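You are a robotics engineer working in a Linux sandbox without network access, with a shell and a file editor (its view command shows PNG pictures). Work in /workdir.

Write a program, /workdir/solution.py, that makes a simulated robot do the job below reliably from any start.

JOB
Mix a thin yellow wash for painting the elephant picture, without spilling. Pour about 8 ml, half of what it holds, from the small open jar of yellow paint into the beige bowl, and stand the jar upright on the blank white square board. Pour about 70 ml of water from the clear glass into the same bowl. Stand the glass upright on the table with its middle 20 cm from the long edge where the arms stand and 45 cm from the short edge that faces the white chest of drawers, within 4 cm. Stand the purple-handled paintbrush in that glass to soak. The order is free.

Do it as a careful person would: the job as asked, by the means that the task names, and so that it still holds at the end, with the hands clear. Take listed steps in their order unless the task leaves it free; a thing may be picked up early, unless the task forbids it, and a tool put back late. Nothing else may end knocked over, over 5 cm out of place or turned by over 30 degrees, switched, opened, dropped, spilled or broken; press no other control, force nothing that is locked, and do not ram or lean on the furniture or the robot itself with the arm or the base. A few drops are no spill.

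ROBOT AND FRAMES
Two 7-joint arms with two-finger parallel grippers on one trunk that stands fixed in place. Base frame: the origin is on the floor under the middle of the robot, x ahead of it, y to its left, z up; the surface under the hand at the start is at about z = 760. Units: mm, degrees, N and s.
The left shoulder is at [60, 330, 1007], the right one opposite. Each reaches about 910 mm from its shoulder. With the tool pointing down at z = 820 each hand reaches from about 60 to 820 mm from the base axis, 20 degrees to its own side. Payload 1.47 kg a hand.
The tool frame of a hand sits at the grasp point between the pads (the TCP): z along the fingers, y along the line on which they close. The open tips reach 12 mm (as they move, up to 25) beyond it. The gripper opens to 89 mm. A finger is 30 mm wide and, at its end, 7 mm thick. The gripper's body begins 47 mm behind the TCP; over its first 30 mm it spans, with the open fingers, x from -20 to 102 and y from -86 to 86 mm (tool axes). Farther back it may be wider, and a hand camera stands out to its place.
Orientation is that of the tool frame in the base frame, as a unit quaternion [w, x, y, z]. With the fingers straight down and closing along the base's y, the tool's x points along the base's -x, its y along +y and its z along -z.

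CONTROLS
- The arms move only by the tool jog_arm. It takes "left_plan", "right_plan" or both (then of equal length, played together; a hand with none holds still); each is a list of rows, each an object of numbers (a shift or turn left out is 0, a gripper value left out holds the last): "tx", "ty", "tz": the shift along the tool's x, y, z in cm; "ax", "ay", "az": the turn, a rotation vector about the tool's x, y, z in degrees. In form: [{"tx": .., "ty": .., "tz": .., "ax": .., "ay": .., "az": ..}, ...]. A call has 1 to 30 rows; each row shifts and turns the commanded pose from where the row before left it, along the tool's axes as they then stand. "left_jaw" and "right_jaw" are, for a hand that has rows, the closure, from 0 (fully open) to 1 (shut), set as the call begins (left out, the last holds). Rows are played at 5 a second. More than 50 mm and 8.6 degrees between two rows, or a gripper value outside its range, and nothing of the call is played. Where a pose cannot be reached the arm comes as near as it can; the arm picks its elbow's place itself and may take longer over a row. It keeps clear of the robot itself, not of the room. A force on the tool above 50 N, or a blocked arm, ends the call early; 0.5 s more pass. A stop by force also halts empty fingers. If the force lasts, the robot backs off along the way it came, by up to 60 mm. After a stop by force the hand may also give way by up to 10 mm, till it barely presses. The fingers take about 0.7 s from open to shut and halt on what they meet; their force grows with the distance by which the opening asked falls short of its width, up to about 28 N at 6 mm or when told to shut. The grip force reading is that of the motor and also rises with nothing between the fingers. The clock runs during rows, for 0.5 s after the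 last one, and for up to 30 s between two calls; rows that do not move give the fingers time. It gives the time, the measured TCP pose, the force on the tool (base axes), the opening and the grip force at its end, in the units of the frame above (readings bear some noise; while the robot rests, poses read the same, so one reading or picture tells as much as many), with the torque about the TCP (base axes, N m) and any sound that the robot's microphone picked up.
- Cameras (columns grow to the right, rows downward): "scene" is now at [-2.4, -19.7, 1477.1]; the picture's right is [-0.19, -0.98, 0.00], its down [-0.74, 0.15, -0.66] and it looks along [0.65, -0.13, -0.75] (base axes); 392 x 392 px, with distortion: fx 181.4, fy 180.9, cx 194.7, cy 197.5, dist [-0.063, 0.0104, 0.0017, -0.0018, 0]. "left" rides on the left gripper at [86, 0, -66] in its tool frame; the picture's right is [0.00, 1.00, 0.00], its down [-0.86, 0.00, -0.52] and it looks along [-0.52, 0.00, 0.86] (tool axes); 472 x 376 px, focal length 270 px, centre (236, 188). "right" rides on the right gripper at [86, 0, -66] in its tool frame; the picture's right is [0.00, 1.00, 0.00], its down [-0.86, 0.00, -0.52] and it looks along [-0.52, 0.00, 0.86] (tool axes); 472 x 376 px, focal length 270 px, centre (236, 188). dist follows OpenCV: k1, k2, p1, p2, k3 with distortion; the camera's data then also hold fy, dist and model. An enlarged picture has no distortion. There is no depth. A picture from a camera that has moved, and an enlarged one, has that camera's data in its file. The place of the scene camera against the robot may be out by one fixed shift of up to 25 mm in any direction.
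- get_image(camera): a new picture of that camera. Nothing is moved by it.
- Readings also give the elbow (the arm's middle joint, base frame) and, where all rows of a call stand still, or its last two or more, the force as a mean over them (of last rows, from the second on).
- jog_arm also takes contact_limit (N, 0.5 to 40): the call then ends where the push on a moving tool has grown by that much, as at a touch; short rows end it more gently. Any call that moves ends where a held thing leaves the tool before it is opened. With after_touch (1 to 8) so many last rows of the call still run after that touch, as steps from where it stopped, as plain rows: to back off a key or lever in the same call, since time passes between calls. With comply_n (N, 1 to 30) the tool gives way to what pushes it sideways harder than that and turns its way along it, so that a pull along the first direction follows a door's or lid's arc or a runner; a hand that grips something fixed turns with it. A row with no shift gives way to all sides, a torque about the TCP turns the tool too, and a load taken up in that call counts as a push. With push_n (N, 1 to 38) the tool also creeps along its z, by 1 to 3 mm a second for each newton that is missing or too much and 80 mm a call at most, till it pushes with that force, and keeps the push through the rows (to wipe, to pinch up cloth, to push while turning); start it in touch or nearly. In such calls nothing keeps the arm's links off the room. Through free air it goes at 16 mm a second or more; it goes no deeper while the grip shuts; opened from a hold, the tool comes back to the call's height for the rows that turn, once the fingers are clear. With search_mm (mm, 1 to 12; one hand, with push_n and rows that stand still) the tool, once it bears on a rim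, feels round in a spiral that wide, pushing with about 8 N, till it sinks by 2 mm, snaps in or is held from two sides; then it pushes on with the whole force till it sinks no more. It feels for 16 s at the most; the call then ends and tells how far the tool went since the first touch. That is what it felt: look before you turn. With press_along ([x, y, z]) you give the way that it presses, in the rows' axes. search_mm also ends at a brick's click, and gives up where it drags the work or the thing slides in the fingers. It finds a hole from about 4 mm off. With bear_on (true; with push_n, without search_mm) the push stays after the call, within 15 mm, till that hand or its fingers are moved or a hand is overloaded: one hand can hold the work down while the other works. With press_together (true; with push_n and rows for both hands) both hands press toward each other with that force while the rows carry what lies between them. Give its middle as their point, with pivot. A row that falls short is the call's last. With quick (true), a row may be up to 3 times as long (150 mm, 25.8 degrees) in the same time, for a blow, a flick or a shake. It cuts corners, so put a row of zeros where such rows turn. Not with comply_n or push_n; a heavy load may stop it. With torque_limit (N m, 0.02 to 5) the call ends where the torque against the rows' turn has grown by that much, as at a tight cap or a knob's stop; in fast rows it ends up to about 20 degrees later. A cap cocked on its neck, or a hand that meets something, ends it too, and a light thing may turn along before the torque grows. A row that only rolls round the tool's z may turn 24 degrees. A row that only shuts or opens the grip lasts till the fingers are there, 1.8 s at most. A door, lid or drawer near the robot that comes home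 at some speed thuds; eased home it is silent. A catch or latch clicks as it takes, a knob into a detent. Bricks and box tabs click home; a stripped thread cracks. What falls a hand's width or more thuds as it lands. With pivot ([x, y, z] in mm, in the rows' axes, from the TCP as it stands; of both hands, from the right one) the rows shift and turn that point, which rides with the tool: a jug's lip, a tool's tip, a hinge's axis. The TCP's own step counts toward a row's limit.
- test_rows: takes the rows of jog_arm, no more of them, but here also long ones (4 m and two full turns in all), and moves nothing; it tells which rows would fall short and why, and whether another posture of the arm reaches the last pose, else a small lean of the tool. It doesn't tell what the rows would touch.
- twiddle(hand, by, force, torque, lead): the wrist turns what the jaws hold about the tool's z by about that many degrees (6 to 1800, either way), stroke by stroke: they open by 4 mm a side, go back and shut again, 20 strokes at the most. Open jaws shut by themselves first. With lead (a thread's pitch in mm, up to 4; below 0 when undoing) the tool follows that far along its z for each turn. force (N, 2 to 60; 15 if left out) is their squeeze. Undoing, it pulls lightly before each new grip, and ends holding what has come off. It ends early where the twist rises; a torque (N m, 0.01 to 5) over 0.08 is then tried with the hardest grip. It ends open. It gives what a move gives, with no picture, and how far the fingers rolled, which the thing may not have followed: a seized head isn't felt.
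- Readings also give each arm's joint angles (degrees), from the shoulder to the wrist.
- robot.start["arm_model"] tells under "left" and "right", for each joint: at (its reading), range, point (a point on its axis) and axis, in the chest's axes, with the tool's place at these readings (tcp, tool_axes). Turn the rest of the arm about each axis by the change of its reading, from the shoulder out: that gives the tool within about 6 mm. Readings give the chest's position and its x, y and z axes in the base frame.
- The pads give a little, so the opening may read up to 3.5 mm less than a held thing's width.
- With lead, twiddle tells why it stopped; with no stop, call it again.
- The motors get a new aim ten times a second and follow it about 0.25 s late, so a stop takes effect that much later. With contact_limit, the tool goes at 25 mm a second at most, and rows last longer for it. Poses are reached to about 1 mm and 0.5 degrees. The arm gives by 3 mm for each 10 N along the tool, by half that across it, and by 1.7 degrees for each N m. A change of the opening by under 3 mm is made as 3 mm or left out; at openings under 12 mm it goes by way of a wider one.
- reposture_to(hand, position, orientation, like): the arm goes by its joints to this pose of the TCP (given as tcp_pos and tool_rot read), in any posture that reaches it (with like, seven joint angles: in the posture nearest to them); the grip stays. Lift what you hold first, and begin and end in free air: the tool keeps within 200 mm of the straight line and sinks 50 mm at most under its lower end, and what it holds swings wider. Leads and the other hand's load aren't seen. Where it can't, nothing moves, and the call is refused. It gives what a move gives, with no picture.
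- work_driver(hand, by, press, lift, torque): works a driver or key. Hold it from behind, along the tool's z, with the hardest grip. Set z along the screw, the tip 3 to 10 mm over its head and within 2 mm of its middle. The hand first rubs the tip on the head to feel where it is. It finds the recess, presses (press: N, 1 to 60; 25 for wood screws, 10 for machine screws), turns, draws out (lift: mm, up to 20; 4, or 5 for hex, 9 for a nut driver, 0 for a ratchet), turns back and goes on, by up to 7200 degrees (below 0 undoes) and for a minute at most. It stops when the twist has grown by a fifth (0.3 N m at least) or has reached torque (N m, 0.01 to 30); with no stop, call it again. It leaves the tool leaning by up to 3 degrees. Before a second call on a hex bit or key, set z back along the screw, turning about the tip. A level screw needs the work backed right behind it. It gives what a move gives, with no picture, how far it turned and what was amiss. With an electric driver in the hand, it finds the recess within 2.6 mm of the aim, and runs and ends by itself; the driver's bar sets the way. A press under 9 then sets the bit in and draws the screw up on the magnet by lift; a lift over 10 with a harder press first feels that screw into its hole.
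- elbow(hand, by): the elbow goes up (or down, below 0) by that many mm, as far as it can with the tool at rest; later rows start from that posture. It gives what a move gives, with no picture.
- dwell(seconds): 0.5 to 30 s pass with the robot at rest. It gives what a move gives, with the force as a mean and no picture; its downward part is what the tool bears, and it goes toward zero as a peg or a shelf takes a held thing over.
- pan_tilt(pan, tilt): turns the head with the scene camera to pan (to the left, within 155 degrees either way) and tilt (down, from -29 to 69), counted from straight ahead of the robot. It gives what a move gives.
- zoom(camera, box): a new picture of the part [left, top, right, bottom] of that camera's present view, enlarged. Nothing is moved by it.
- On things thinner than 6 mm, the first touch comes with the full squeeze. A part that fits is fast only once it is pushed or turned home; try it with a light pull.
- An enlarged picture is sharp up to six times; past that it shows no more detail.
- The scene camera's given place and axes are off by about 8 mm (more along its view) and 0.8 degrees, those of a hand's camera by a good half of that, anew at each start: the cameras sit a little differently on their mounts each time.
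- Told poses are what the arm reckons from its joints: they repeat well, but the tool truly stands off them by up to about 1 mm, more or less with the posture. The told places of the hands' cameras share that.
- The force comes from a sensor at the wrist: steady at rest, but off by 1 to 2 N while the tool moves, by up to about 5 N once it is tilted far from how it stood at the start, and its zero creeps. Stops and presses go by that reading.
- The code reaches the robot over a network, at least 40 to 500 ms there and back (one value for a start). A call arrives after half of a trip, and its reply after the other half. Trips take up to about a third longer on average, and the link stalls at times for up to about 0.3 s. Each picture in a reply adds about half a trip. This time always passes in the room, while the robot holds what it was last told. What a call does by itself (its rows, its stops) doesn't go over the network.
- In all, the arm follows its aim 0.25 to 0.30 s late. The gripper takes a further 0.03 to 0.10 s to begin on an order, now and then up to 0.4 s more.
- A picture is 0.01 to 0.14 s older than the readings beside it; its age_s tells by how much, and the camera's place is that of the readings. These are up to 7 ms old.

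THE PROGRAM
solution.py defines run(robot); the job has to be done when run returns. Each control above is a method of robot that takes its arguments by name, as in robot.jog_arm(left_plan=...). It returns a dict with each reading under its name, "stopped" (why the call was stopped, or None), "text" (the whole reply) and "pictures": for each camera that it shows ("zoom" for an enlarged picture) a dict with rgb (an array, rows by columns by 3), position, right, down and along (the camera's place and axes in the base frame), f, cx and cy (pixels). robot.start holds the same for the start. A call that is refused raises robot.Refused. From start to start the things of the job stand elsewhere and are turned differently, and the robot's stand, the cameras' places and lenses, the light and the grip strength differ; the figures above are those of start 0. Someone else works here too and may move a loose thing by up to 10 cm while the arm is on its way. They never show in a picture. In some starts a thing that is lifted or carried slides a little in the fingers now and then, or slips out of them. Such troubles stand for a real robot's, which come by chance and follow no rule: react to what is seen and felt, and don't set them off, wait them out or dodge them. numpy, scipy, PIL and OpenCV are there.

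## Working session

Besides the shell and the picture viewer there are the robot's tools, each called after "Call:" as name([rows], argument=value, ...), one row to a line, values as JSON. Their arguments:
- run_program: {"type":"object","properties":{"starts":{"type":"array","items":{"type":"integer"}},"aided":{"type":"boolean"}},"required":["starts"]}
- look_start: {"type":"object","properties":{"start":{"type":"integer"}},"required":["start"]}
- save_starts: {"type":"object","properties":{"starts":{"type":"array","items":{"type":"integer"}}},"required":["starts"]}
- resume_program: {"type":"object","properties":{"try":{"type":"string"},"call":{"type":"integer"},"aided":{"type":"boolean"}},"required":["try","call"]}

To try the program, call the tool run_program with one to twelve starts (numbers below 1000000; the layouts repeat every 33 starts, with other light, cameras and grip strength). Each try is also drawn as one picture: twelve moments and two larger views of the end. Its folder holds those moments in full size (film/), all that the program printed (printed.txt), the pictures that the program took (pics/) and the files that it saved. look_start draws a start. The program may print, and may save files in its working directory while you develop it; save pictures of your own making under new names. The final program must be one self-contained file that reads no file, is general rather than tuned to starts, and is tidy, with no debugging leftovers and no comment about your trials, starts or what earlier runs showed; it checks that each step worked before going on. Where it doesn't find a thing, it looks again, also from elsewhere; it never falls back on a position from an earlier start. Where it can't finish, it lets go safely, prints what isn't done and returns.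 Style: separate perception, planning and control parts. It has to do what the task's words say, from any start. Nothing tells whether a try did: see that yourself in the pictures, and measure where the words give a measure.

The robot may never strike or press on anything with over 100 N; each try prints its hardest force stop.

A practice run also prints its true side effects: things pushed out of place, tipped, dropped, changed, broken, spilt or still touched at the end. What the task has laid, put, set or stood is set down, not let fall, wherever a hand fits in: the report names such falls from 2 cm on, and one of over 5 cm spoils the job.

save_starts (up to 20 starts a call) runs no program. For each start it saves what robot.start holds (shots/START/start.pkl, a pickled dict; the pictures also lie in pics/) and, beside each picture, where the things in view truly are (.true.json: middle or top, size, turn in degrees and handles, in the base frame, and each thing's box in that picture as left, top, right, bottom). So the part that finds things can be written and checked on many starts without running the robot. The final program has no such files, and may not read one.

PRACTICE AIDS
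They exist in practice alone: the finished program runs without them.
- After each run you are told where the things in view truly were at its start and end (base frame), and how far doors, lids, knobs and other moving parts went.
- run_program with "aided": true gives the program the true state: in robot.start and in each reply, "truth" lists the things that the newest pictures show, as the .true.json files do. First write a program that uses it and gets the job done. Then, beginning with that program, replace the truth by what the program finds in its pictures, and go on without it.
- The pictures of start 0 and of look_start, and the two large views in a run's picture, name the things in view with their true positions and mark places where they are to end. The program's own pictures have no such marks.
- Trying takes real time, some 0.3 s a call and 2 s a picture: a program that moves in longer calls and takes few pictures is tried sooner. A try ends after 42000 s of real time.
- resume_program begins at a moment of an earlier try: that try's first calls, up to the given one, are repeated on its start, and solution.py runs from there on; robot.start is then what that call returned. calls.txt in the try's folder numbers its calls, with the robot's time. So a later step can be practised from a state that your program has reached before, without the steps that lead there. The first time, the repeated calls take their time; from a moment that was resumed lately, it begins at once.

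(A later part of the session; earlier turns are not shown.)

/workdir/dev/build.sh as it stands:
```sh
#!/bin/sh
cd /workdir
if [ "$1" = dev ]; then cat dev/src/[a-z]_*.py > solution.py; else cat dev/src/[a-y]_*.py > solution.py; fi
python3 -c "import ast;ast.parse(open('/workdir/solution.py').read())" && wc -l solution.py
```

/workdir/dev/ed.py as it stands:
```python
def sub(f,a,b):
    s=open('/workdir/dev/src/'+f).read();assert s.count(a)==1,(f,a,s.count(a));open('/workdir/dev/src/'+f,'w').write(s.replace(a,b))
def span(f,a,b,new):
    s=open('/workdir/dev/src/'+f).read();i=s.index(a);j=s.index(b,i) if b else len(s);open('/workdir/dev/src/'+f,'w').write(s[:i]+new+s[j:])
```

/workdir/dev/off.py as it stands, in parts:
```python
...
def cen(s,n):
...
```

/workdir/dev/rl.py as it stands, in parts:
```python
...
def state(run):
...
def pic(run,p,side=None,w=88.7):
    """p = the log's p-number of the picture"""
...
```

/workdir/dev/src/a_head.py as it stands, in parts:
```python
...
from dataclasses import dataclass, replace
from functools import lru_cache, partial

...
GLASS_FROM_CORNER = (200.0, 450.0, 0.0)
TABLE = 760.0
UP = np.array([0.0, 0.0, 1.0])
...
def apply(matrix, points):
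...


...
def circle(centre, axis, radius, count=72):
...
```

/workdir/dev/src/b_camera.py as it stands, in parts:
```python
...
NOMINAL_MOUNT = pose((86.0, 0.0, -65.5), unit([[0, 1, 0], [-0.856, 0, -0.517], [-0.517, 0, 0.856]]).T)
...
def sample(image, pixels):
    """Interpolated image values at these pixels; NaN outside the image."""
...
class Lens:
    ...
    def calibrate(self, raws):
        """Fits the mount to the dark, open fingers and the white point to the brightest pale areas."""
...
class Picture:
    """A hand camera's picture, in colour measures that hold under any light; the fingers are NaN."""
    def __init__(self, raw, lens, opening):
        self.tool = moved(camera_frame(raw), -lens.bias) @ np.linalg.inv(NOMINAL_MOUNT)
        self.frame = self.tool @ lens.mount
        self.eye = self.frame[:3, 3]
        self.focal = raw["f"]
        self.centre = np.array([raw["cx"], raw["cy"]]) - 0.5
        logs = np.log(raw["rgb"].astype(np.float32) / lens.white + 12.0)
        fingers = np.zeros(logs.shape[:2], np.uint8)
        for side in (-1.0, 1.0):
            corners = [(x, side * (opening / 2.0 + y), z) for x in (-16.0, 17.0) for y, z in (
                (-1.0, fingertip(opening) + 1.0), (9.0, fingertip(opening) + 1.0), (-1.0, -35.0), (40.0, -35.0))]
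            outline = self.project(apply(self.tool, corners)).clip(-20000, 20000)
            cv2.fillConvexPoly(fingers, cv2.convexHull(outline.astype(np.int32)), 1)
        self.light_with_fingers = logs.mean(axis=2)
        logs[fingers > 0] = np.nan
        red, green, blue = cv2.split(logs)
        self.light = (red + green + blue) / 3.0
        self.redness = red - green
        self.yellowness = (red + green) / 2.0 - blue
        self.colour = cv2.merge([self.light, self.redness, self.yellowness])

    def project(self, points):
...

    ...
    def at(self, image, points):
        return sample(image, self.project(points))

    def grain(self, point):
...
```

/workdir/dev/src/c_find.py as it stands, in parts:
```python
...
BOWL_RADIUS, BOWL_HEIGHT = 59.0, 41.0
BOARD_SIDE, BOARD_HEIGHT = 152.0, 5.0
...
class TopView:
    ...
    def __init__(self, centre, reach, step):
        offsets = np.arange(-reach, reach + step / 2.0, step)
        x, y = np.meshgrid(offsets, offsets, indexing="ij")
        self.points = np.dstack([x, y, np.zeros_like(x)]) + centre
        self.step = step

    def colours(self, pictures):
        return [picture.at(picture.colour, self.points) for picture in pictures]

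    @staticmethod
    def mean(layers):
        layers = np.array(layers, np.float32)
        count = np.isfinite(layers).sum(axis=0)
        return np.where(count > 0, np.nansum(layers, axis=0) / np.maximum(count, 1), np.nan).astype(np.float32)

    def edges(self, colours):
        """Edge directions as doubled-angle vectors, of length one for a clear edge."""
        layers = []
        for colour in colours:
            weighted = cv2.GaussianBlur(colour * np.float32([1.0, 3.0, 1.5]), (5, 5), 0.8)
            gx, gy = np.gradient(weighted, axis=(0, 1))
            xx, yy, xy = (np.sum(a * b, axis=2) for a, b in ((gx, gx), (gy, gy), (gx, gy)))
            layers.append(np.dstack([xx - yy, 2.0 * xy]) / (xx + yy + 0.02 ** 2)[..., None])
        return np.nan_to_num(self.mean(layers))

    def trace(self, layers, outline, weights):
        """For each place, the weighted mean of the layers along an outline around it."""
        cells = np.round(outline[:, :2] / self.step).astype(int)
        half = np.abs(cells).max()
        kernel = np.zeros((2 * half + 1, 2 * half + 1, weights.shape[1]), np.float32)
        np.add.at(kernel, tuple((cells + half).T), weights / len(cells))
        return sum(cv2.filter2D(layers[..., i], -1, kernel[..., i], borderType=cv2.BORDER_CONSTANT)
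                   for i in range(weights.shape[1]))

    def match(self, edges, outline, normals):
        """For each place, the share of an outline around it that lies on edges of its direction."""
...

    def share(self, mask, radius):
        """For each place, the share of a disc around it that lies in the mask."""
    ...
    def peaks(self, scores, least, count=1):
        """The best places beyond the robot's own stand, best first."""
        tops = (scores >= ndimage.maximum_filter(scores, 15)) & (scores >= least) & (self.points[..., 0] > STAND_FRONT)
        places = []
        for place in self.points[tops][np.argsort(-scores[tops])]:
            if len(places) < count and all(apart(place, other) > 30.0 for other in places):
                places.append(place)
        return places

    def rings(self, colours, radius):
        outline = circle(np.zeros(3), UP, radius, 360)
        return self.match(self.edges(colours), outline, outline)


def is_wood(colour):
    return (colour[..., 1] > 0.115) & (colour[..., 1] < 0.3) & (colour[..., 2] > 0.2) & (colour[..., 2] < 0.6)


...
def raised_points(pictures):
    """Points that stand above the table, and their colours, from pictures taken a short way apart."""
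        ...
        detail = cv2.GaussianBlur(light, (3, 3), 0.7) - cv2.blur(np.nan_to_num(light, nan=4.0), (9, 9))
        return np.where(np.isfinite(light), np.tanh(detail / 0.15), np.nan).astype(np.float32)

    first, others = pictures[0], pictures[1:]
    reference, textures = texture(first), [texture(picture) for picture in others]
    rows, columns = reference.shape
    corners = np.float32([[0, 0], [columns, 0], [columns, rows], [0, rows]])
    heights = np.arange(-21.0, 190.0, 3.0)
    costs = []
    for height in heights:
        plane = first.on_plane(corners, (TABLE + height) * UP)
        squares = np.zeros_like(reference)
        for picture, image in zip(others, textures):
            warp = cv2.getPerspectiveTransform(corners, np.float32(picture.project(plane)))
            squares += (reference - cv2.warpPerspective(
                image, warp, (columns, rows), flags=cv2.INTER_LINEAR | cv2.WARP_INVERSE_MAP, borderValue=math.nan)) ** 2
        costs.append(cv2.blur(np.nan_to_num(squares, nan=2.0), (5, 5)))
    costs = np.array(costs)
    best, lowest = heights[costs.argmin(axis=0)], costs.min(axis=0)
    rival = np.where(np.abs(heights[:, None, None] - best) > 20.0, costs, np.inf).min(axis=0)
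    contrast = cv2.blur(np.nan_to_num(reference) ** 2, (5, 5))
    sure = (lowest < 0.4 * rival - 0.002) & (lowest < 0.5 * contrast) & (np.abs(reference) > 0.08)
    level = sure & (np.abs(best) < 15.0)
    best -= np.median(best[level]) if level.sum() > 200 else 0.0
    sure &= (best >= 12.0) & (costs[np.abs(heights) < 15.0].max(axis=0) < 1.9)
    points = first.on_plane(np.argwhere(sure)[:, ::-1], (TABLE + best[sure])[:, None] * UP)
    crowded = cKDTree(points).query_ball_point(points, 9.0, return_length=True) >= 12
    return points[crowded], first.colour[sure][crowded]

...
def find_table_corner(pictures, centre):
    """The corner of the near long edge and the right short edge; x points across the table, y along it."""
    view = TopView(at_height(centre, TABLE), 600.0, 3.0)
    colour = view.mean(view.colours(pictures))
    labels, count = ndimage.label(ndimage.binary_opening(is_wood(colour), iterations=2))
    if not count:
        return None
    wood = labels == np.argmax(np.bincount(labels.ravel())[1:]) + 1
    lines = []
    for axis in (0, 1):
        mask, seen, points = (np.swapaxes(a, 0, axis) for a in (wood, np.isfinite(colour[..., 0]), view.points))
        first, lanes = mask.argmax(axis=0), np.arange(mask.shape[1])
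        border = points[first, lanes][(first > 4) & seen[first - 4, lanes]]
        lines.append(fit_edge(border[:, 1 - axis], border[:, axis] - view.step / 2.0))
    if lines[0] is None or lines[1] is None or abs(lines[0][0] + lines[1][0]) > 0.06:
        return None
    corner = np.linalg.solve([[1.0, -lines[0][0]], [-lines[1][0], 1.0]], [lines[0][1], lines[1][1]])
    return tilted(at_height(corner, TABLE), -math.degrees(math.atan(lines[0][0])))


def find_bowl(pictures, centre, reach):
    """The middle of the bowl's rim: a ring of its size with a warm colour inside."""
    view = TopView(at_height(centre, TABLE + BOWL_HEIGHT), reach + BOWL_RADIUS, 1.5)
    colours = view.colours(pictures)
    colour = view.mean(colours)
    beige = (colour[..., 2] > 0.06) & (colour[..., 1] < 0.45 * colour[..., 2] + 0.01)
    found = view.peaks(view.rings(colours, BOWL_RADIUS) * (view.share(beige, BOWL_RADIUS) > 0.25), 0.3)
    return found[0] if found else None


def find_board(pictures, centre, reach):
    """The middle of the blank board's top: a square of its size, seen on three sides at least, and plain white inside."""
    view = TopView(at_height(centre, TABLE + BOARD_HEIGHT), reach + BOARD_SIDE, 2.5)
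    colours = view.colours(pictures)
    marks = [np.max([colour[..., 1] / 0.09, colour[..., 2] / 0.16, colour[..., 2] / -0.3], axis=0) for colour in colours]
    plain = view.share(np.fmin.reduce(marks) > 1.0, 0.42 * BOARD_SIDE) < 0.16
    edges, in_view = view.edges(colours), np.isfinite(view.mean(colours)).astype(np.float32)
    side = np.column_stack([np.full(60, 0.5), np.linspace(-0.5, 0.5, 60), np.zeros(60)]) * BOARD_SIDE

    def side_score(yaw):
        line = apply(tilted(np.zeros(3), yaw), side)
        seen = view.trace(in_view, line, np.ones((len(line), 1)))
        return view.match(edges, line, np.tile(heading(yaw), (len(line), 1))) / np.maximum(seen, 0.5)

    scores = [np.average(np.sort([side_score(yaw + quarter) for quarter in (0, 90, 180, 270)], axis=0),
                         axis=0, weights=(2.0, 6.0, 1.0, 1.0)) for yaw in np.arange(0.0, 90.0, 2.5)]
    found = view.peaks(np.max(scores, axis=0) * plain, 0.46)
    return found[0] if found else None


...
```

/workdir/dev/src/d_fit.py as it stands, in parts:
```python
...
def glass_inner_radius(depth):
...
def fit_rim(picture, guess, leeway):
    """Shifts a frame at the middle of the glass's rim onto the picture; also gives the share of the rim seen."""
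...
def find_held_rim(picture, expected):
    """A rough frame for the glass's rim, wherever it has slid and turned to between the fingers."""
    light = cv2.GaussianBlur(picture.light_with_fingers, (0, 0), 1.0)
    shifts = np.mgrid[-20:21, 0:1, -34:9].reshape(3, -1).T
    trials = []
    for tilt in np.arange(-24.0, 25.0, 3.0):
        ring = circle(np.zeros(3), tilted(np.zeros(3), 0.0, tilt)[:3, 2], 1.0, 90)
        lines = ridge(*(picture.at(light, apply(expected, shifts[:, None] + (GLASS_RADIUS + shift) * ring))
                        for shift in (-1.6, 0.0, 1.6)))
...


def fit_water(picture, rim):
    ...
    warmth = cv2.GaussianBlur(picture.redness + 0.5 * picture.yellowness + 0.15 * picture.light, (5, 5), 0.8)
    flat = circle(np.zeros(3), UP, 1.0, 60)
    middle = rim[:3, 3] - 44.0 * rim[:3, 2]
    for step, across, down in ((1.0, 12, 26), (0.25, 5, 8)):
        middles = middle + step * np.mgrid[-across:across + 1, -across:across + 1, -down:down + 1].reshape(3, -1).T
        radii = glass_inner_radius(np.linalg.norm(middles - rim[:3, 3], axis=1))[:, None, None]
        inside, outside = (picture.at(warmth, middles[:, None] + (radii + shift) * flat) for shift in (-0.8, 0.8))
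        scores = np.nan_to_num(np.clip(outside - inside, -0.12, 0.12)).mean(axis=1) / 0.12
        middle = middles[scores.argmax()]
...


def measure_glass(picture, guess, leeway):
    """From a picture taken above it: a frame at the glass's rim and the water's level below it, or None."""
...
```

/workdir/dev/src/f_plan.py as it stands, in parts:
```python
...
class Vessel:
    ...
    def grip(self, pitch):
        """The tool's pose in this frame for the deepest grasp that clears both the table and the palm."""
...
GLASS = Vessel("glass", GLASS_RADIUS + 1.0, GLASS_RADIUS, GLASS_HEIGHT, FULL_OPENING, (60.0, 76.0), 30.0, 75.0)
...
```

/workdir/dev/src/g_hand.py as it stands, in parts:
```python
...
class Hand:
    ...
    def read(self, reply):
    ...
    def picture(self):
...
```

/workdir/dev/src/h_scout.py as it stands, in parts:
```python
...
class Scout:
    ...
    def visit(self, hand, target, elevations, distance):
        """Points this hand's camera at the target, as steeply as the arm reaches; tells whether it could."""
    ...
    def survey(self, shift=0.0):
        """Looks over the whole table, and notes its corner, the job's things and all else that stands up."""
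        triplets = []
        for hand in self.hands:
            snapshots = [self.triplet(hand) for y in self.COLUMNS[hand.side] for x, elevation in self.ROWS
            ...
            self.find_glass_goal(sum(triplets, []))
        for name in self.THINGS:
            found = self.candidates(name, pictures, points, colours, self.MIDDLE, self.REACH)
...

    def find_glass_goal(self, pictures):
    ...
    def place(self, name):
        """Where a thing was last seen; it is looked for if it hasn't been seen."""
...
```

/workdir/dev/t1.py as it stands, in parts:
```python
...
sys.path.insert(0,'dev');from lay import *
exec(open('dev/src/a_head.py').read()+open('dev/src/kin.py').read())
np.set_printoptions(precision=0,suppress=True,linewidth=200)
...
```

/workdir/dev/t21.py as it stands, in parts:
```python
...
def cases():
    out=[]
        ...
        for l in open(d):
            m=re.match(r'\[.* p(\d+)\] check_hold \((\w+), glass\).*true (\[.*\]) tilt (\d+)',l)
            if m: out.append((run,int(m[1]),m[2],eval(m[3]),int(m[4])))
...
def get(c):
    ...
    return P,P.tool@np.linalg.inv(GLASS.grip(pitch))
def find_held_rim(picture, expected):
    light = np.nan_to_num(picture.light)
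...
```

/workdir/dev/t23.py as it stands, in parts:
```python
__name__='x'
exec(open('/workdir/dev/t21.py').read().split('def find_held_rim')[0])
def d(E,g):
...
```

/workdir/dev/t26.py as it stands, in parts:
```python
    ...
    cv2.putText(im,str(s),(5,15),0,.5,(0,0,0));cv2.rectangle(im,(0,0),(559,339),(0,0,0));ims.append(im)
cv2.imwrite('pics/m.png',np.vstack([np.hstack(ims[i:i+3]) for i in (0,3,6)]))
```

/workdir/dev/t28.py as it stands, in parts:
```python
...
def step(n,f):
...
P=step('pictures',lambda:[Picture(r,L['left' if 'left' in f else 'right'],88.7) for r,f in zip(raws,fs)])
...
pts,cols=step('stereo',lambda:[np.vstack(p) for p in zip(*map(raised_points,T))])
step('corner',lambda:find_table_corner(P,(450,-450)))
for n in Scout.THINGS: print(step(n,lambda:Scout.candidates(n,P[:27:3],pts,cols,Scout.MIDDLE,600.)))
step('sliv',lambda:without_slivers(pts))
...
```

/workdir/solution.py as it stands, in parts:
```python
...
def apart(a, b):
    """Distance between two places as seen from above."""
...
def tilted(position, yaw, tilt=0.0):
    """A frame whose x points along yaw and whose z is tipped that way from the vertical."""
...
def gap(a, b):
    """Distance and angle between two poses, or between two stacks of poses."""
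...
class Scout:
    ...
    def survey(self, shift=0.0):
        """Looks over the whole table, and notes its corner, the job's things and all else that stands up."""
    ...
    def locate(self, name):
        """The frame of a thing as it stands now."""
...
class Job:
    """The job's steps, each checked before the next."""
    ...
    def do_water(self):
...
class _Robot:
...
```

```bash
cd /workdir && python3 - <<'EOF'
exec(open('dev/ed.py').read())
span('c_find.py','    def colours(self','    def trace(self','''    def colours(self, pictures):
        return (picture.at(picture.colour, self.points) for picture in pictures)

    @staticmethod
    def mean(layers):
        total = count = np.float32(0.0)
        for layer in layers:
            total, count = total + np.nan_to_num(layer), count + np.isfinite(layer)
        return np.where(count > 0, total / np.maximum(count, 1.0), np.nan).astype(np.float32)

    def edges(self, pictures):
        """Edge directions as doubled-angle vectors, of length one for a clear edge."""
        def directions(colour):
            weighted = cv2.GaussianBlur(colour * np.float32([1.0, 3.0, 1.5]), (5, 5), 0.8)
            gx, gy = np.gradient(weighted, axis=(0, 1))
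            xx, yy, xy = (np.sum(a * b, axis=2) for a, b in ((gx, gx), (gy, gy), (gx, gy)))
            return np.dstack([xx - yy, 2.0 * xy]) / (xx + yy + 0.02 ** 2)[..., None]

        return np.nan_to_num(self.mean(map(directions, self.colours(pictures))))

''')
span('c_find.py','''
    def rings(self''','''

def is_wood''','')
sub('c_find.py','''np.dstack([x, y, np.zeros_like(x)]) + centre''','''(np.dstack([x, y, np.zeros_like(x)]) + centre).astype(np.float32)''')
sub('c_find.py','''                places.append(place)''','''                places.append(place.astype(float))''')
sub('c_find.py','''    colours = view.colours(pictures)
    colour = view.mean(colours)
    beige =''','''    colour = view.mean(view.colours(pictures))
    beige =''')
sub('c_find.py','''    found = view.peaks(view.rings(colours, BOWL_RADIUS) * (view.share(beige, BOWL_RADIUS) > 0.25), 0.3)''','''    rim = circle(np.zeros(3), UP, BOWL_RADIUS, 360)
    found = view.peaks(view.match(view.edges(pictures), rim, rim) * (view.share(beige, BOWL_RADIUS) > 0.25), 0.3)''')
sub('c_find.py','''    colours = view.colours(pictures)
    marks = [np.max([colour[..., 1] / 0.09, colour[..., 2] / 0.16, colour[..., 2] / -0.3], axis=0) for colour in colours]
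    plain = view.share(np.fmin.reduce(marks) > 1.0, 0.42 * BOARD_SIDE) < 0.16
    edges, in_view = view.edges(colours), np.isfinite(view.mean(colours)).astype(np.float32)
''','''    marks = np.fmin.reduce([np.max([colour[..., 1] / 0.09, colour[..., 2] / 0.16, colour[..., 2] / -0.3], axis=0)
                            for colour in view.colours(pictures)])
    plain = view.share(marks > 1.0, 0.42 * BOARD_SIDE) < 0.16
    edges, in_view = view.edges(pictures), np.isfinite(marks)[..., None].astype(np.float32)
''')
sub('c_find.py','''    scores = [np.average(np.sort([side_score(yaw + quarter) for quarter in (0, 90, 180, 270)], axis=0),
                         axis=0, weights=(2.0, 6.0, 1.0, 1.0)) for yaw in np.arange(0.0, 90.0, 2.5)]
    found = view.peaks(np.max(scores, axis=0) * plain, 0.46)''','''    scores = (np.average(np.sort([side_score(yaw + quarter) for quarter in (0, 90, 180, 270)], axis=0),
                         axis=0, weights=(2.0, 6.0, 1.0, 1.0)) for yaw in np.arange(0.0, 90.0, 2.5))
    found = view.peaks(reduce(np.maximum, scores) * plain, 0.46)''')
sub('a_head.py','lru_cache, partial','lru_cache, partial, reduce')
sub('c_find.py','''    costs = []
    for height in heights:''','''    costs = np.empty((len(heights), rows, columns), np.float32)
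    for height, cost in zip(heights, costs):''')
sub('c_find.py','''        costs.append(cv2.blur(np.nan_to_num(squares, nan=2.0), (5, 5)))
    costs = np.array(costs)
    best, lowest = heights[costs.argmin(axis=0)], costs.min(axis=0)
    rival = np.where(np.abs(heights[:, None, None] - best) > 20.0, costs, np.inf).min(axis=0)
''','''        cost[:] = cv2.blur(np.nan_to_num(squares, nan=2.0), (5, 5))
    lowest = costs.min(axis=0)
    best = heights[(costs == lowest).argmax(axis=0)]
    rival = reduce(np.minimum, (np.where(np.abs(height - best) > 20.0, cost, np.inf) for height, cost in zip(heights, costs)))
''')
sub('b_camera.py','''        self.light = (red + green + blue) / 3.0
        self.redness = red - green
        self.yellowness = (red + green) / 2.0 - blue
        self.colour = cv2.merge([self.light, self.redness, self.yellowness])
''','''        self.colour = cv2.merge([(red + green + blue) / 3.0, red - green, (red + green) / 2.0 - blue])
        self.light, self.redness, self.yellowness = np.moveaxis(self.colour, 2, 0)
''')
sub('b_camera.py','''        return sample(image, self.project(points))
''','''        """The image's values at these points of the room, worked out in parts to save memory."""
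        parts = np.array_split(points, min(len(points), np.size(points) // 200000 + 1))
        return np.concatenate([sample(image, self.project(part)) for part in parts])
''')
sub('d_fit.py','''    flat = circle(np.zeros(3), UP, 1.0, 60)
''','''    flat = circle(np.zeros(3), UP, 1.0, 60).astype(np.float32)
''')
sub('d_fit.py','''        radii = glass_inner_radius(np.linalg.norm(middles - rim[:3, 3], axis=1))[:, None, None]
        inside, outside = (picture.at(warmth, middles[:, None] + (radii + shift) * flat) for shift in (-0.8, 0.8))
''','''        radii = np.float32(glass_inner_radius(np.linalg.norm(middles - rim[:3, 3], axis=1)))[:, None, None]
        inside, outside = (picture.at(warmth, np.float32(middles)[:, None] + (radii + shift) * flat) for shift in (-0.8, 0.8))
''')
span('h_scout.py','        triplets = []\n','        for name in self.THINGS','''        pictures, clouds = [], []
        for hand in self.hands:
            triplets = [self.triplet(hand) for y in self.COLUMNS[hand.side] for x, elevation in self.ROWS
                        if self.visit(hand, np.array([x + shift, y + shift, TABLE]), (elevation, elevation - 9.0), 450.0)]
            if hand.lens.mount is NOMINAL_MOUNT:
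                hand.lens.calibrate(sum(triplets, []))
            for snapshots in triplets:
                triplet = [Picture(raw, hand.lens, hand.opening) for raw in snapshots]
                clouds.append(raised_points(triplet))
                pictures.append(triplet[0])
        points, colours = map(np.vstack, zip(*clouds))
        if self.room.glass_goal is None:
            self.find_glass_goal(pictures)
''')
EOF
python3 - <<'EOF'
s=open('/workdir/dev/t28.py').read()
s=s.replace("step('corner',lambda:find_table_corner(P,(450,-450)))","P=P[:27:3]+P[27:];del T;print(step('corner',lambda:find_table_corner(P,(450,-450)))[:3,3])").replace("P[:27:3],pts","P[:9],pts").replace("del P,T","del P")
open('/workdir/dev/t28.py','w').write(s)
EOF
python3 dev/t28.py
cat > dev/t29.py <<'EOF'
exec(open('/workdir/dev/rl.py').read())
for d in sorted(glob.glob('/workdir/runs/02[45]*_start*/state.pkl')):
    run=d.split('/')[-2];st=state(run)[0];c=find_table_corner([pic(run,p) for p in range(3,31,3)],(450,-450));s=int(run.split('start')[1])%33
    print(run,None if c is None else (apply(c,GLASS_FROM_CORNER)-cen(s,'craft table top')+[210,300,0])[:2].round(1),(st['goal']-cen(s,'craft table top')+[210,300,0])[:2].round(1),end=' | ')
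EOF
python3 dev/t29.py
```

```text
import 93
load           base 0 peak +14 keep +14 maxrss 109 cpu 0.1
calib          base 14 peak +43 keep +0 maxrss 156 cpu 0.4
pictures       base 14 peak +82 keep +75 maxrss 199 cpu 0.1
stereo         base 90 peak +77 keep +0 maxrss 273 cpu 2.2
corner         base 42 peak +20 keep +0 maxrss 273 cpu 0.1
[ 210.19 -701.58  760.  ]
bowl           base 42 peak +95 keep +0 maxrss 296 cpu 2.0
[array([402.,  31., 801.])]
board          base 42 peak +41 keep +0 maxrss 296 cpu 6.1
[array([348., 243., 765.])]
jar            base 42 peak +0 keep +0 maxrss 296 cpu 0.0
[array([615.71, 298.15, 798.  ])]
glass          base 42 peak +76 keep +0 maxrss 296 cpu 2.3
[array([ 863., -279.,  845.]), array([ 972.5, -435. ,  845. ]), array([699.5, 429. , 845. ]), array([ 737., -426.,  845.])]
brush          base 42 peak +52 keep +0 maxrss 296 cpu 0.6
[array([556.03, -67.98, 764.  ])]
sliv           base 42 peak +1 keep +0 maxrss 296 cpu 0.0
planner        base 17 peak +3 keep +2 maxrss 296 cpu 0.1
plan           base 19 peak +66 keep +0 maxrss 296 cpu 6.2
heldrim        base 22 peak +13 keep +0 maxrss 296 cpu 0.3
glass          base 22 peak +55 keep +0 maxrss 296 cpu 0.6
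024_start100 [2.4 3.2] [2.3 4.3] | 024_start36 [ 0.6 -0.4] [ 0.5 -0.4] | 024_start38 [0.3 3.8] [-0.1  5. ] | 024_start42 [-0.3 -1.6] [ 0.  -0.9] | 024_start47 [ 2.  -0.2] [1.3 2.5] | 024_start49 [ 0.9 -1.3] [ 1.1 -0.7] | 024_start54 [-0.4  1.4] [-0.6  0.9] | 024_start62 [-1.3  7.5] [-1.6 -4.7] | 024_start63 [2.4 6. ] [2.4 7.1] | 024_start65 [-0.9  4.1] [-1.1  4.5] | 025_start35 [ 0.4 -1.7] [0.5 2. ] | 025_start39 [ 0.3 -0.5] [ 0.3 -0.6] | 025_start40 [0.8 2.5] [0.7 2.7] | 025_start41 [ 1.1 -2.1] [0.2 0.1] | 025_start43 [ 0.7 -0.8] [0.8 4.3] | 025_start46 [ 1.6 -1.8] [ 1.6 -1.4] | 025_start48 [0.1 3.7] [-0.2  4.6] | 025_start49 [ 1.  -1.5] [ 0.7 -0.5] | 025_start50 [ 0.  -0.7] [-0.  -0.7] | 
```

```bash
cd /workdir && cat > dev/ev.py <<'EOF'
"""events of runs: anything unusual in log.txt"""
import sys,glob,re
for d in sorted(glob.glob(f'/workdir/runs/{sys.argv[1]}_start*/log.txt')):
    o=[]
    for l in open(d):
        t=re.match(r'\[\s*([\d.]+) c(\d+) p(\d+)\]\s+(.*)',l)
        if not t: o.append(l.strip()[:100]);continue
        b=t[4];tag=f'{float(t[1]):.0f}s/p{t[3]} '
        if 'RAISED' in b and not any(b.split('RAISED')[1][:40] in x for x in o[-1:]): o.append(tag+b.split('(')[0]+b.split('RAISED')[1][:90])
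        elif b.startswith(('REFUSED','TEST')): o.append(tag+b[:30])
        elif b.startswith(('measure','choose','find_table')) and '-> None' in b: o.append(tag+b[:28].split('[')[0]+'None')
        elif b.startswith(('check_hold','look_ahead')) and '-> False' in b: o.append(tag+b[:110])
        elif b.startswith('pick_up (') : o.append(re.sub(r'pick_up \((\w+), (\w+)\) -> \((\w)\w+, (\w)\w+\).*',r'\1-\3\4',b))
        elif b.startswith('measure_paint'): o.append(b.split('->')[1].strip())
        elif b.startswith('pick_up_brush'): o.append('brush-'+b.split('-> ')[1][0])
    print(d.split('/')[-2][4:],'; '.join(o))
EOF
python3 dev/ev.py 025; ls runs/025_start49/film; python3 -c "
from PIL import Image;print(Image.open('/workdir/runs/025_start49/film.png').size)"
```

```text
start35 jar-lT; 2.14; 8.64; glass-rT; brush-l
start36 
start37 
start39 jar-rT; 1.72; 8.07; glass-rT; 304s/p44 check_hold (right, glass) -> False  | true [444.0, -119.0, 873.0] tilt 0; 312s/p45 check_hold (right, glass) -> False  | true [447.0, -363.0, 863.0] tilt 10; glass-lT; brush-l
start40 jar-rT; 2.15; 8.50; glass-rT; brush-l
start41 jar-lT; 2.29; 8.40; glass-rT; brush-l
start43 jar-lT; 2.09; 7.73; glass-rT; brush-l
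start45 
start46 jar-rT; 2.47; 8.73; glass-rT; brush-l
start48 jar-rT; 2.51; 7.92; glass-rT; brush-l
start49 jar-rT; 171s/p34 check_hold (right, jar) -> False  | true [311.0, -81.0, 821.0] tilt 1; jar-rT; 1.84; 8.31; glass-rT; brush-l
start50 jar-rT; 1.25; 8.14; glass-rT; brush-r
00_0s.png
01_33s.png
02_53s.png
03_81s.png
04_117s.png
05_156s.png
06_205s.png
07_252s.png
08_314s.png
09_398s.png
10_468s.png
11_570s.png
(1280, 1000)
```

```bash
cd /workdir && sed -n 44,62p runs/025_start39/log.txt | cut -c1-230; sed -n 14,28p runs/025_start49/log.txt | cut -c1-200;  grep "measure_glass\|tilt_that\|check_hold (right, glass" runs/025_start50/log.txt | cut -c1-220
```

```text
[ 293.7 c128 p43] pick_up (glass, True) -> (right, True)  | true [776.0, -220.0, 837.0] tilt 1
[ 293.7 c129 p43] reaches (([ 767.3 -226.1  873.5]z[0.67, 0.54, -0.51], [ 451.2 -127.3  909.4]z[-0.54, 0.68, -0.5], [ 451.2 -127.3  878.1]z[-0.54, 0.68, -0.5], [376.7 -33.2 878.1]z[-0.54, 0.68, -0.5], [385.  -43.8 872.8]z[-0.24, 0
[ 293.7 c129 p43] way_on (right, partial, partial) -> Plan(cost 2.1 yaws [128, 108] pitch 30 q6 29)  w 68.5 hold [-11.    0.  -37.6]z[0.87, 0.0, -0.5]
[ 304.2 c133 p44] measure_glass (Picture, [ 439.5 -113.3  913.5]z[-0.1, 0.12, 0.99], (4.00, 4.00, 6.00)) -> ([ 440.4 -113.7  914.7]z[-0.12, 0.14, 0.98], 31.88) 
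[ 304.2 c133 p44] check_hold (right, glass) -> False  | true [444.0, -119.0, 873.0] tilt 0
[ 304.2 c133 p44] bring_to_bowl (right, glass) -> None  | true [444.0, -119.0, 873.0] tilt 0
[ 304.2 c133 p44] pour_water (right) -> None  w 68.5 hold [-10.3   0.  -39.2]z[0.94, 0.0, -0.34]
[ 304.2 c134 p44] reaches (([ 450.8 -127.4  878. ]z[-0.54, 0.68, -0.5], [ 451.8 -374.1  865.8]z[-0.3, 0.89, -0.34], [ 451.8 -374.1  865.8]z[-0.3, 0.89, -0.34], [ 413.6 -260.3  865.8]z[-0.3, 0.89, -0.34], [ 413.6 -260.3  805.8]z[-0
[ 304.2 c134 p44] way_on (right, partial) -> Plan(cost 0.9 yaws [109] pitch 20 q6 88)  w 68.5 hold [-10.3   0.  -39.2]z[0.94, 0.0, -0.34]
[ 312.2 c137 p45] measure_glass (Picture, [ 448.  -364.5  903.9]z[0.02, -0.05, 1.0], (4.00, 4.00, 6.00)) -> ([ 450.1 -368.   905.4]z[0.04, -0.13, 0.99], 32.62) 
[ 312.2 c137 p45] check_hold (right, glass) -> False  | true [447.0, -363.0, 863.0] tilt 10
[ 323.8 c140 p45]   STOP jog_arm  as was asked; the commanded pose now lies on the row's line, as far along as the tool got
[ 330.0 c142 p45] set_down (right, glass) -> None  | true [410.0, -251.0, 803.0] tilt 0
[ 330.0 c142 p45] water_is_done () -> False 
[ 335.7 c146 p46] measure_glass (Picture, [ 407.3 -253.6  845. ]z[0.0, 0.0, 1.0], (6.00, 6.00, 3.00)) -> ([ 410.4 -251.   844.2]z[0.03, 0.0, 1.0], 31.50) 
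[ 335.7 c146 p46] measure (right, glass, [ 410.3 -250.6  845. ], 45.00) -> [ 410.4 -251.   844.2]z[0.0, 0.0, 1.0]  | true [410.0, -251.0, 803.0] tilt 0
[ 335.7 c146 p46] locate (glass) -> [ 410.4 -251.   844.2]z[0.0, 0.0, 1.0]  | true [410.0, -251.0, 803.0] tilt 0
[ 352.3 c150 p46] reaches (([ 415.7 -241.4  886.2]z[-0.42, -0.76, -0.5], [ 415.7 -241.4  806.6]z[-0.42, -0.76, -0.5], [ 415.7 -241.4  841.6]z[-0.42, -0.76, -0.5], [ 415.7 -241.4  857.7]z[-0.42, -0.76, -0.5], [488.6  82.  894.3]z[-
[ 352.3 c150 p46] choose (glass, function, inf) -> (left, Plan(cost 2.0 yaws [-119, -149, -129] pitch 30 q6 42))  | true [410.0, -251.0, 803.0] tilt 0
[ 161.3 c81 p33] reaches (([520.3 155.8 836.9]z[0.04, 0.86, -0.5], [313.7 -90.8 873. ]z[-0.12, 0.86, -0.5], [313.7 -90.8 862.8]z[-0.12, 0.86, -0.5], [297.5  28.1 862.8]z[-0.12, 0.86, -0.5], [296.9  32
[ 161.3 c81 p33] way_on (right, partial, partial) -> Plan(cost 4.1 yaws [98, 118] pitch 30 q6 26)  w 24.0 hold [-8.  0. -6.]z[0.87, 0.0, -0.5]
[ 171.0 c85 p34] measure_jar (Picture, [312.3 -83.  869.1], 20.00) -> [312.3 -82.  842.4] 
[ 171.0 c85 p34] check_hold (right, jar) -> False  | true [311.0, -81.0, 821.0] tilt 1
[ 171.0 c85 p34] bring_to_bowl (right, jar) -> None  | true [311.0, -81.0, 821.0] tilt 1
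[ 171.0 c85 p34] pour_paint (right) -> None  w 24.0 hold [-9.   0.  20.7]z[0.87, 0.0, -0.5]
[ 171.0 c86 p34] reaches (([313.4 -90.9 891.4]z[-0.12, 0.86, -0.5], [475.8 206.5 912. ]z[-0.41, 0.77, -0.5], [475.8 206.5 883.7]z[-0.41, 0.77, -0.5], [419.7 312.6 883.7]z[-0.41, 0.77, -0.5], [419.7 31
[ 171.0 c86 p34] way_on (right, partial) -> Plan(cost 0.4 yaws [118] pitch 30 q6 53)  w 24.0 hold [-9.   0.  20.7]z[0.87, 0.0, -0.5]
[ 181.6 c90 p35] measure (right, board, [415.5 320.5 765. ], 125.00) -> [421. 316. 765.]z[0.0, 0.0, 1.0]  | true [417.0, 319.0, 762.0] tilt 0
[ 181.6 c90 p35] look_ahead (right, board) -> True  | true [417.0, 319.0, 762.0] tilt 0
[ 193.5 c93 p35]   STOP jog_arm  as was asked; the commanded pose now lies on the row's line, as far along as the tool got
[ 199.8 c95 p35] set_down (right, jar) -> None  | true [415.0, 321.0, 784.0] tilt 0
[ 199.8 c95 p35] paint_is_done () -> False 
[ 213.5 c101 p36] measure_jar (Picture, [415.5 320.5 803. ], 45.00) -> [417.3 322.6 798.5] 
[ 213.5 c101 p36] measure (left, jar, [415.5 320.5 803. ], 45.00) -> [417.3 322.2 803. ]z[0.0, 0.0, 1.0]  | true [415.0, 321.0, 784.0] tilt 0
[ 121.3 c65 p31] measure_glass (Picture, [ 837.5 -223.5  845. ]z[0.0, 0.0, 1.0], (6.00, 6.00, 3.00)) -> ([ 841.  -219.5  844.8]z[0.02, -0.0, 1.0], 32.00) 
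[ 285.9 c123 p42] measure_glass (Picture, [ 838.  -222.5  845. ]z[0.0, 0.0, 1.0], (6.00, 6.00, 3.00)) -> ([ 841.1 -219.7  844.8]z[0.01, 0.0, 1.0], 33.00) 
[ 297.6 c127 p43] measure_glass (Picture, [ 839.1 -223.2  845. ]z[0.0, 0.0, 1.0], (6.00, 6.00, 3.00)) -> ([ 841.9 -220.1  844.9]z[0.01, 0.01, 1.0], 32.00) 
[ 324.9 c137 p44] measure_glass (Picture, [429.  -83.7 915.6]z[-0.03, 0.04, 1.0], (4.00, 4.00, 6.00)) -> ([429.9 -83.6 915.4]z[0.01, -0.0, 1.0], 33.00) 
[ 324.9 c137 p44] check_hold (right, glass) -> True  | true [430.0, -84.0, 874.0] tilt 1
[ 332.9 c140 p46] tilt_that_leaves (55.92) -> 62.61 
[ 332.9 c140 p46] tilt_that_leaves (125.92) -> 45.08 
[ 349.4 c145 p47] measure_glass (Picture, [430.3 -83.9 915.9]z[-0.0, -0.0, 1.0], (4.00, 4.00, 6.00)) -> ([430.7 -83.8 916.1]z[-0.0, -0.0, 1.0], 59.50) 
[ 349.4 c145 p47] check_hold (right, glass) -> True  | true [431.0, -84.0, 874.0] tilt 2
[ 359.2 c149 p48] measure_glass (Picture, [ 465.8 -417.5  904.2]z[-0.0, -0.0, 1.0], (4.00, 4.00, 6.00)) -> ([ 466.3 -417.4  904.3]z[0.0, 0.02, 1.0], 59.01) 
[ 359.2 c149 p48] check_hold (right, glass) -> True  | true [466.0, -419.0, 863.0] tilt 2
[ 382.5 c157 p49] measure_glass (Picture, [ 458.5 -305.2  845. ]z[0.0, 0.0, 1.0], (6.00, 6.00, 3.00)) -> ([ 461.1 -301.5  846.7]z[0.02, 0.0, 1.0], 60.00) 
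[ 465.0 c186 p53] measure_glass (Picture, [ 458.1 -304.5  845. ]z[0.0, 0.0, 1.0], (6.00, 6.00, 3.00)) -> ([ 460.7 -301.6  846.3]z[0.0, -0.01, 1.0], 52.25) 
[ 485.7 c196 p57] measure_glass (Picture, [ 457.7 -304.6  845. ]z[0.0, 0.0, 1.0], (6.00, 6.00, 3.00)) -> ([ 461.  -301.6  846.6]z[0.0, -0.02, 1.0], 58.26) 
```

View /workdir/runs/025_start50/film.png

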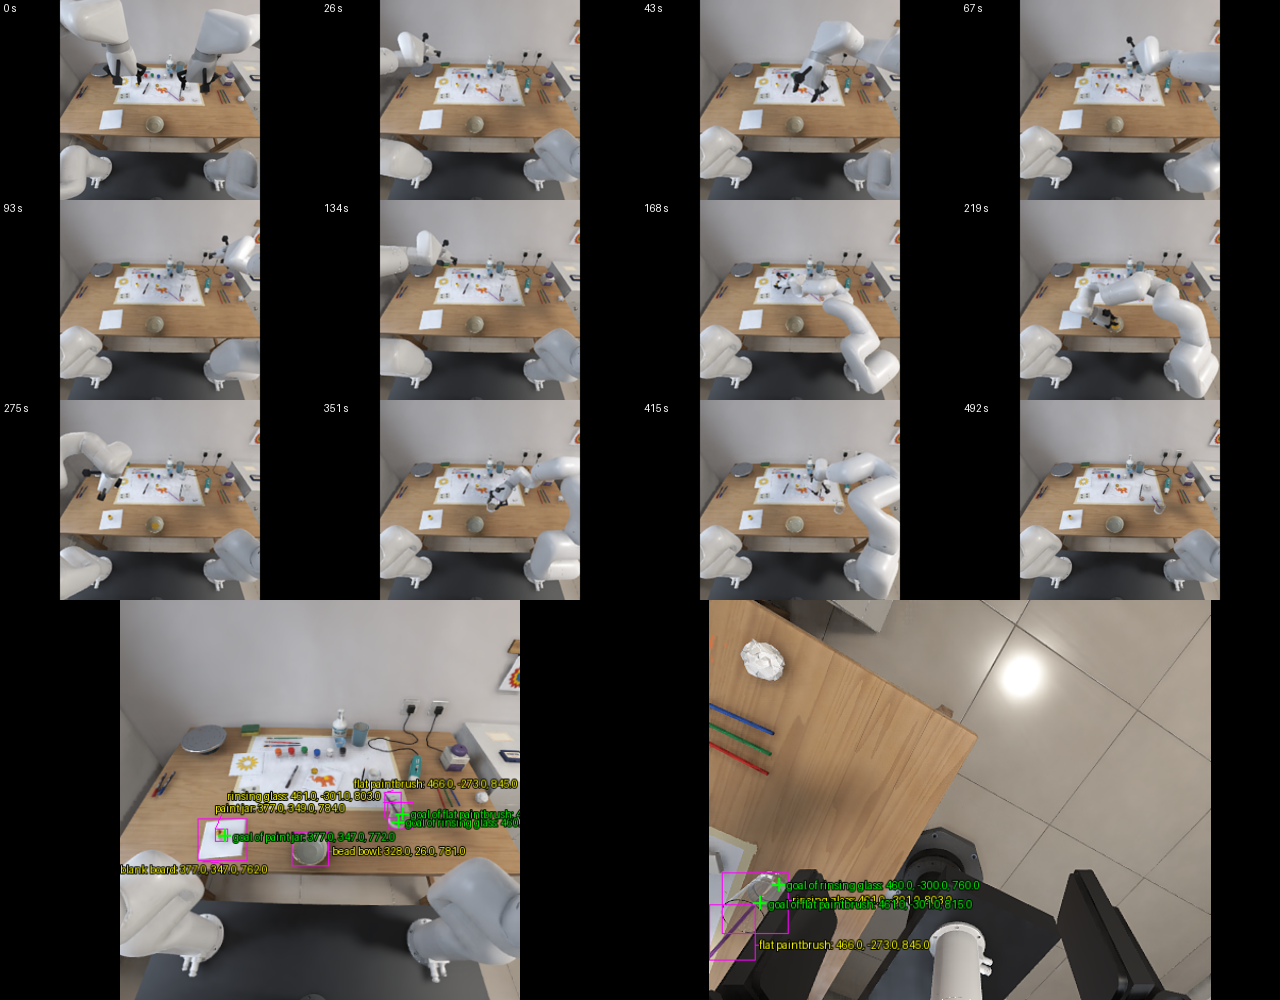

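```bash
cd /workdir && cat > dev/t22.py <<'EOF'
__name__='x'
exec(open('/workdir/dev/t21.py').read().split('def find_held_rim')[0].replace(r"check_hold \((\w+), glass\).*true",r"check_hold \((\w+), glass\).*true"))
ims=[]
for c in (('025_start39',44,'right'),('025_start39',45,'right'),('025_start50',47,'right')):
        P=pic(c[0],c[1],c[2],67.6);E=P.tool@np.linalg.inv(GLASS.grip(30));g0=find_held_rim(P,E);im=cv2.imread(P.file);r=measure_glass(P,E,(4,4,6))
        print(np.linalg.inv(E)@g0,fit_rim(P,E,(4,4,6))[1],fit_rim(P,g0,(4,4,6))[1],np.linalg.inv(E)@r[0],sep='\n')
        im=cv2.resize(im[100:,60:412],None,fx=1.5,fy=1.5,interpolation=cv2.INTER_CUBIC)
        for g,col in ((E,(0,255,0)),(g0,(0,0,255))):
            for p in P.project(circle(g[:3,3],g[:3,2],34.5,48)): cv2.circle(im,(int((p[0]-60+.5)*1.5),int((p[1]-100+.5)*1.5)),1,col,-1)
        ims.append(im)
cv2.imwrite('pics/m.png',np.hstack(ims))
EOF
python3 dev/t22.py | grep -v "0.    0.    0.    1"
```

```text
[[ 1. -0. -0.  2.]
 [-0.  1. -0.  0.]
 [-0. -0.  1. -1.]
 [ 0.  0.  0.  1.]]
0.7833333333333333
0.7833333333333333
[[ 1.   -0.   -0.02  1.04]
 [-0.    1.   -0.01 -0.04]
 [ 0.02  0.01  1.   -0.64]
[[ 1. -0. -0.  2.]
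 [-0.  1.  0.  0.]
 [-0.  0.  1. -1.]
 [ 0.  0.  0.  1.]]
0.7833333333333333
0.7833333333333333
[[ 1.    0.   -0.01  0.47]
 [-0.    1.    0.02  0.13]
 [ 0.01 -0.02  1.   -0.08]
[[ 1.   -0.    0.05  4.  ]
 [-0.    1.    0.    0.  ]
 [-0.05 -0.    1.    0.  ]
0.7333333333333333
0.7666666666666667
[[ 1.   -0.   -0.    2.25]
 [ 0.    1.   -0.    0.03]
 [ 0.    0.    1.    0.14]
```

View /workdir/pics/m.png

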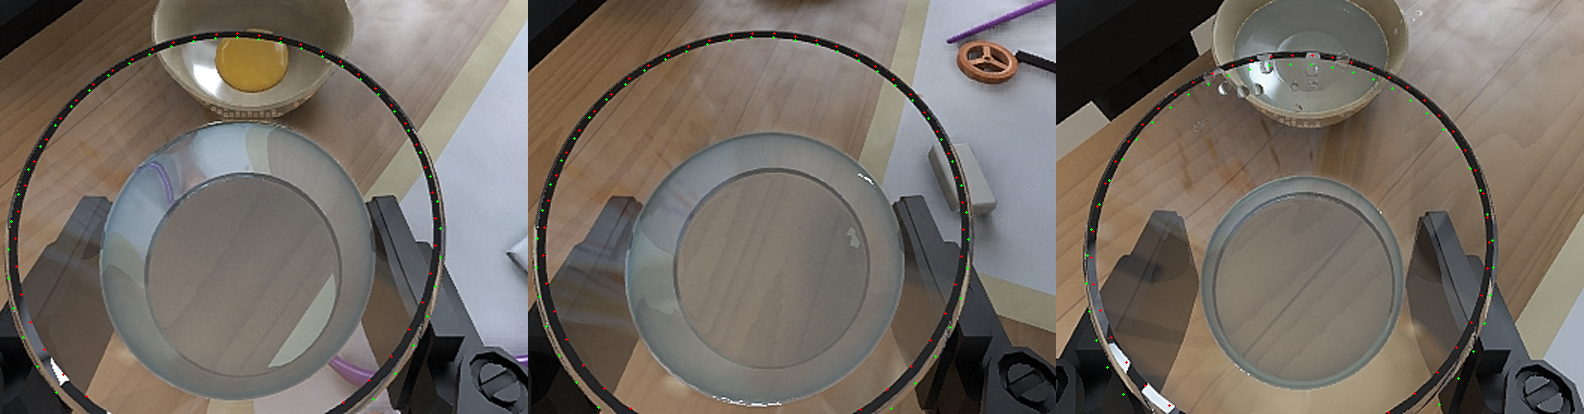

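```bash
cd /workdir && python3 - <<'EOF'
exec(open('dev/ed.py').read())
sub('d_fit.py','''    """A rough frame for the glass's rim, wherever it has slid and turned to between the fingers."""
''','''    """A rough frame for the glass's rim: the expected one if it fits, else wherever it has slid to between the fingers."""
    rim, seen = fit_rim(picture, expected, (4.0, 4.0, 6.0))
    if seen > 0.58 and gap(rim, expected)[0] < 6.0:
        return rim
''')
EOF
cat > dev/t23.py <<'EOF'
__name__='x'
exec(open('/workdir/dev/t21.py').read().split('def find_held_rim')[0])
def d(E,g):
    ch=np.linalg.inv(E)@g;return np.r_[ch[[0,2],3],math.degrees(math.atan2(ch[0,2],ch[2,2]))].round(1)
C=cases();o=[]
for c in C:
    if c[:2]==('025_start39',45): continue
    P,E=get(c);rim,seen=fit_rim(P,E,(4,4,6));g=find_held_rim(P,E);r=measure_glass(P,g,(4,4,6));x=d(E,g if r is None else r[0]);o.append((c[4],x[2],seen))
    if seen<0.68 or abs(x[2])>2.4 or c[4]>1 or r is None: print(c[0],c[1],'tilt',c[4],round(seen,2),x,r and round(r[1],1))
print(len(o))
# sensitivity: pretend the glass is elsewhere
P,E=get(C[0])
for s,t in (((0,0,5),0),((0,0,8),0),((0,0,12),0),((5,0,0),0),((-6,0,0),0),((-10,0,10),0),((-4,0,0),-6),((-6.5,0,0),-10),((-10,0,1),-15)):
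    F=E@tilted(s,0,t);g=find_held_rim(P,F);r=measure_glass(P,g,(4,4,6));print(s,t,round(fit_rim(P,F,(4,4,6))[1],2),d(F,r[0]))
EOF
python3 dev/t23.py
cat > dev/cal.py <<'EOF'

def run(robot):
    job = Job(_Robot(robot))
    job.scout.survey()
    room = job.room
    room.clutter = np.vstack([room.clutter, circle(room.places["bowl"], UP, 60.0)])
    spots = [np.array([x, y, 801.0]) for x in (330.0, 380.0, 430.0) for y in np.arange(-150.0, 200.0, 25.0)]
    room.places["bowl"] = max(spots, key=lambda p: min(apart(p, q) for q in (room.places["bowl"], room.glass_goal, room.places["board"])))
    globals()["find_bowl"] = lambda pictures, centre, reach: centre
    job.do_water()
    before = job.water
    job.scout.locate("glass")
    print(f"first {job.first_water:.1f} in hand {before:.1f} hover left {room.water:.1f}")
EOF
dev/build.sh dev; cat dev/cal.py >> solution.py
```

```text
021_start51 44 tilt 1 0.72 [-1.4  0.2 -3.4] 33.0
021_start51 47 tilt 1 0.64 [-1.2  0.1 -2.3] 54.0
021_start51 48 tilt 2 0.72 [-0.4 -0.6 -0.9] 52.8
024_start47 50 tilt 3 0.88 [3.5 0.1 1.6] 59.3
024_start47 51 tilt 4 0.92 [4.6 0.7 2.5] 58.3
024_start49 146 tilt 10 0.31 [  1.8 -23.1   7.2] 32.4
024_start49 149 tilt 15 0.33 [  3.5 -20.2  13.7] 72.8
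024_start49 150 tilt 13 0.51 [  6.1 -15.4  12.3] 71.4
024_start62 48 tilt 1 0.72 [-1.2  0.7 -2.5] 54.3
024_start65 315 tilt 0 0.68 [-1.2 -0.1 -2.1] 33.0
024_start65 318 tilt 1 0.66 [-1.7  0.4 -1.9] 56.3
024_start65 319 tilt 0 0.65 [-1.5  0.1 -1.8] 56.3
025_start49 51 tilt 2 0.7 [ 0.3 -0.7 -2.5] 55.8
025_start50 47 tilt 2 0.73 [ 2.3  0.1 -0. ] 58.5
025_start50 48 tilt 2 0.77 [ 3.3 -0.1  1.5] 58.8
70
(0, 0, 5) 0 0.77 [-0.2 -5.  -1.6]
(0, 0, 8) 0 0.78 [-0.2 -8.  -1.6]
(0, 0, 12) 0 0.38 [ -0.2 -12.   -1.6]
(5, 0, 0) 0 0.77 [-5.2 -0.  -1.6]
(-6, 0, 0) 0 0.77 [ 5.8 -0.  -1.6]
(-10, 0, 10) 0 0.42 [  9.8 -10.   -1.6]
(-4, 0, 0) -6 0.74 [ 1.6 -0.3  0.7]
(-6.5, 0, 0) -10 0.74 [ 3.  -1.   2.8]
(-10, 0, 1) -15 0.72 [ 4.9 -3.2  5.8]
1903 solution.py
```

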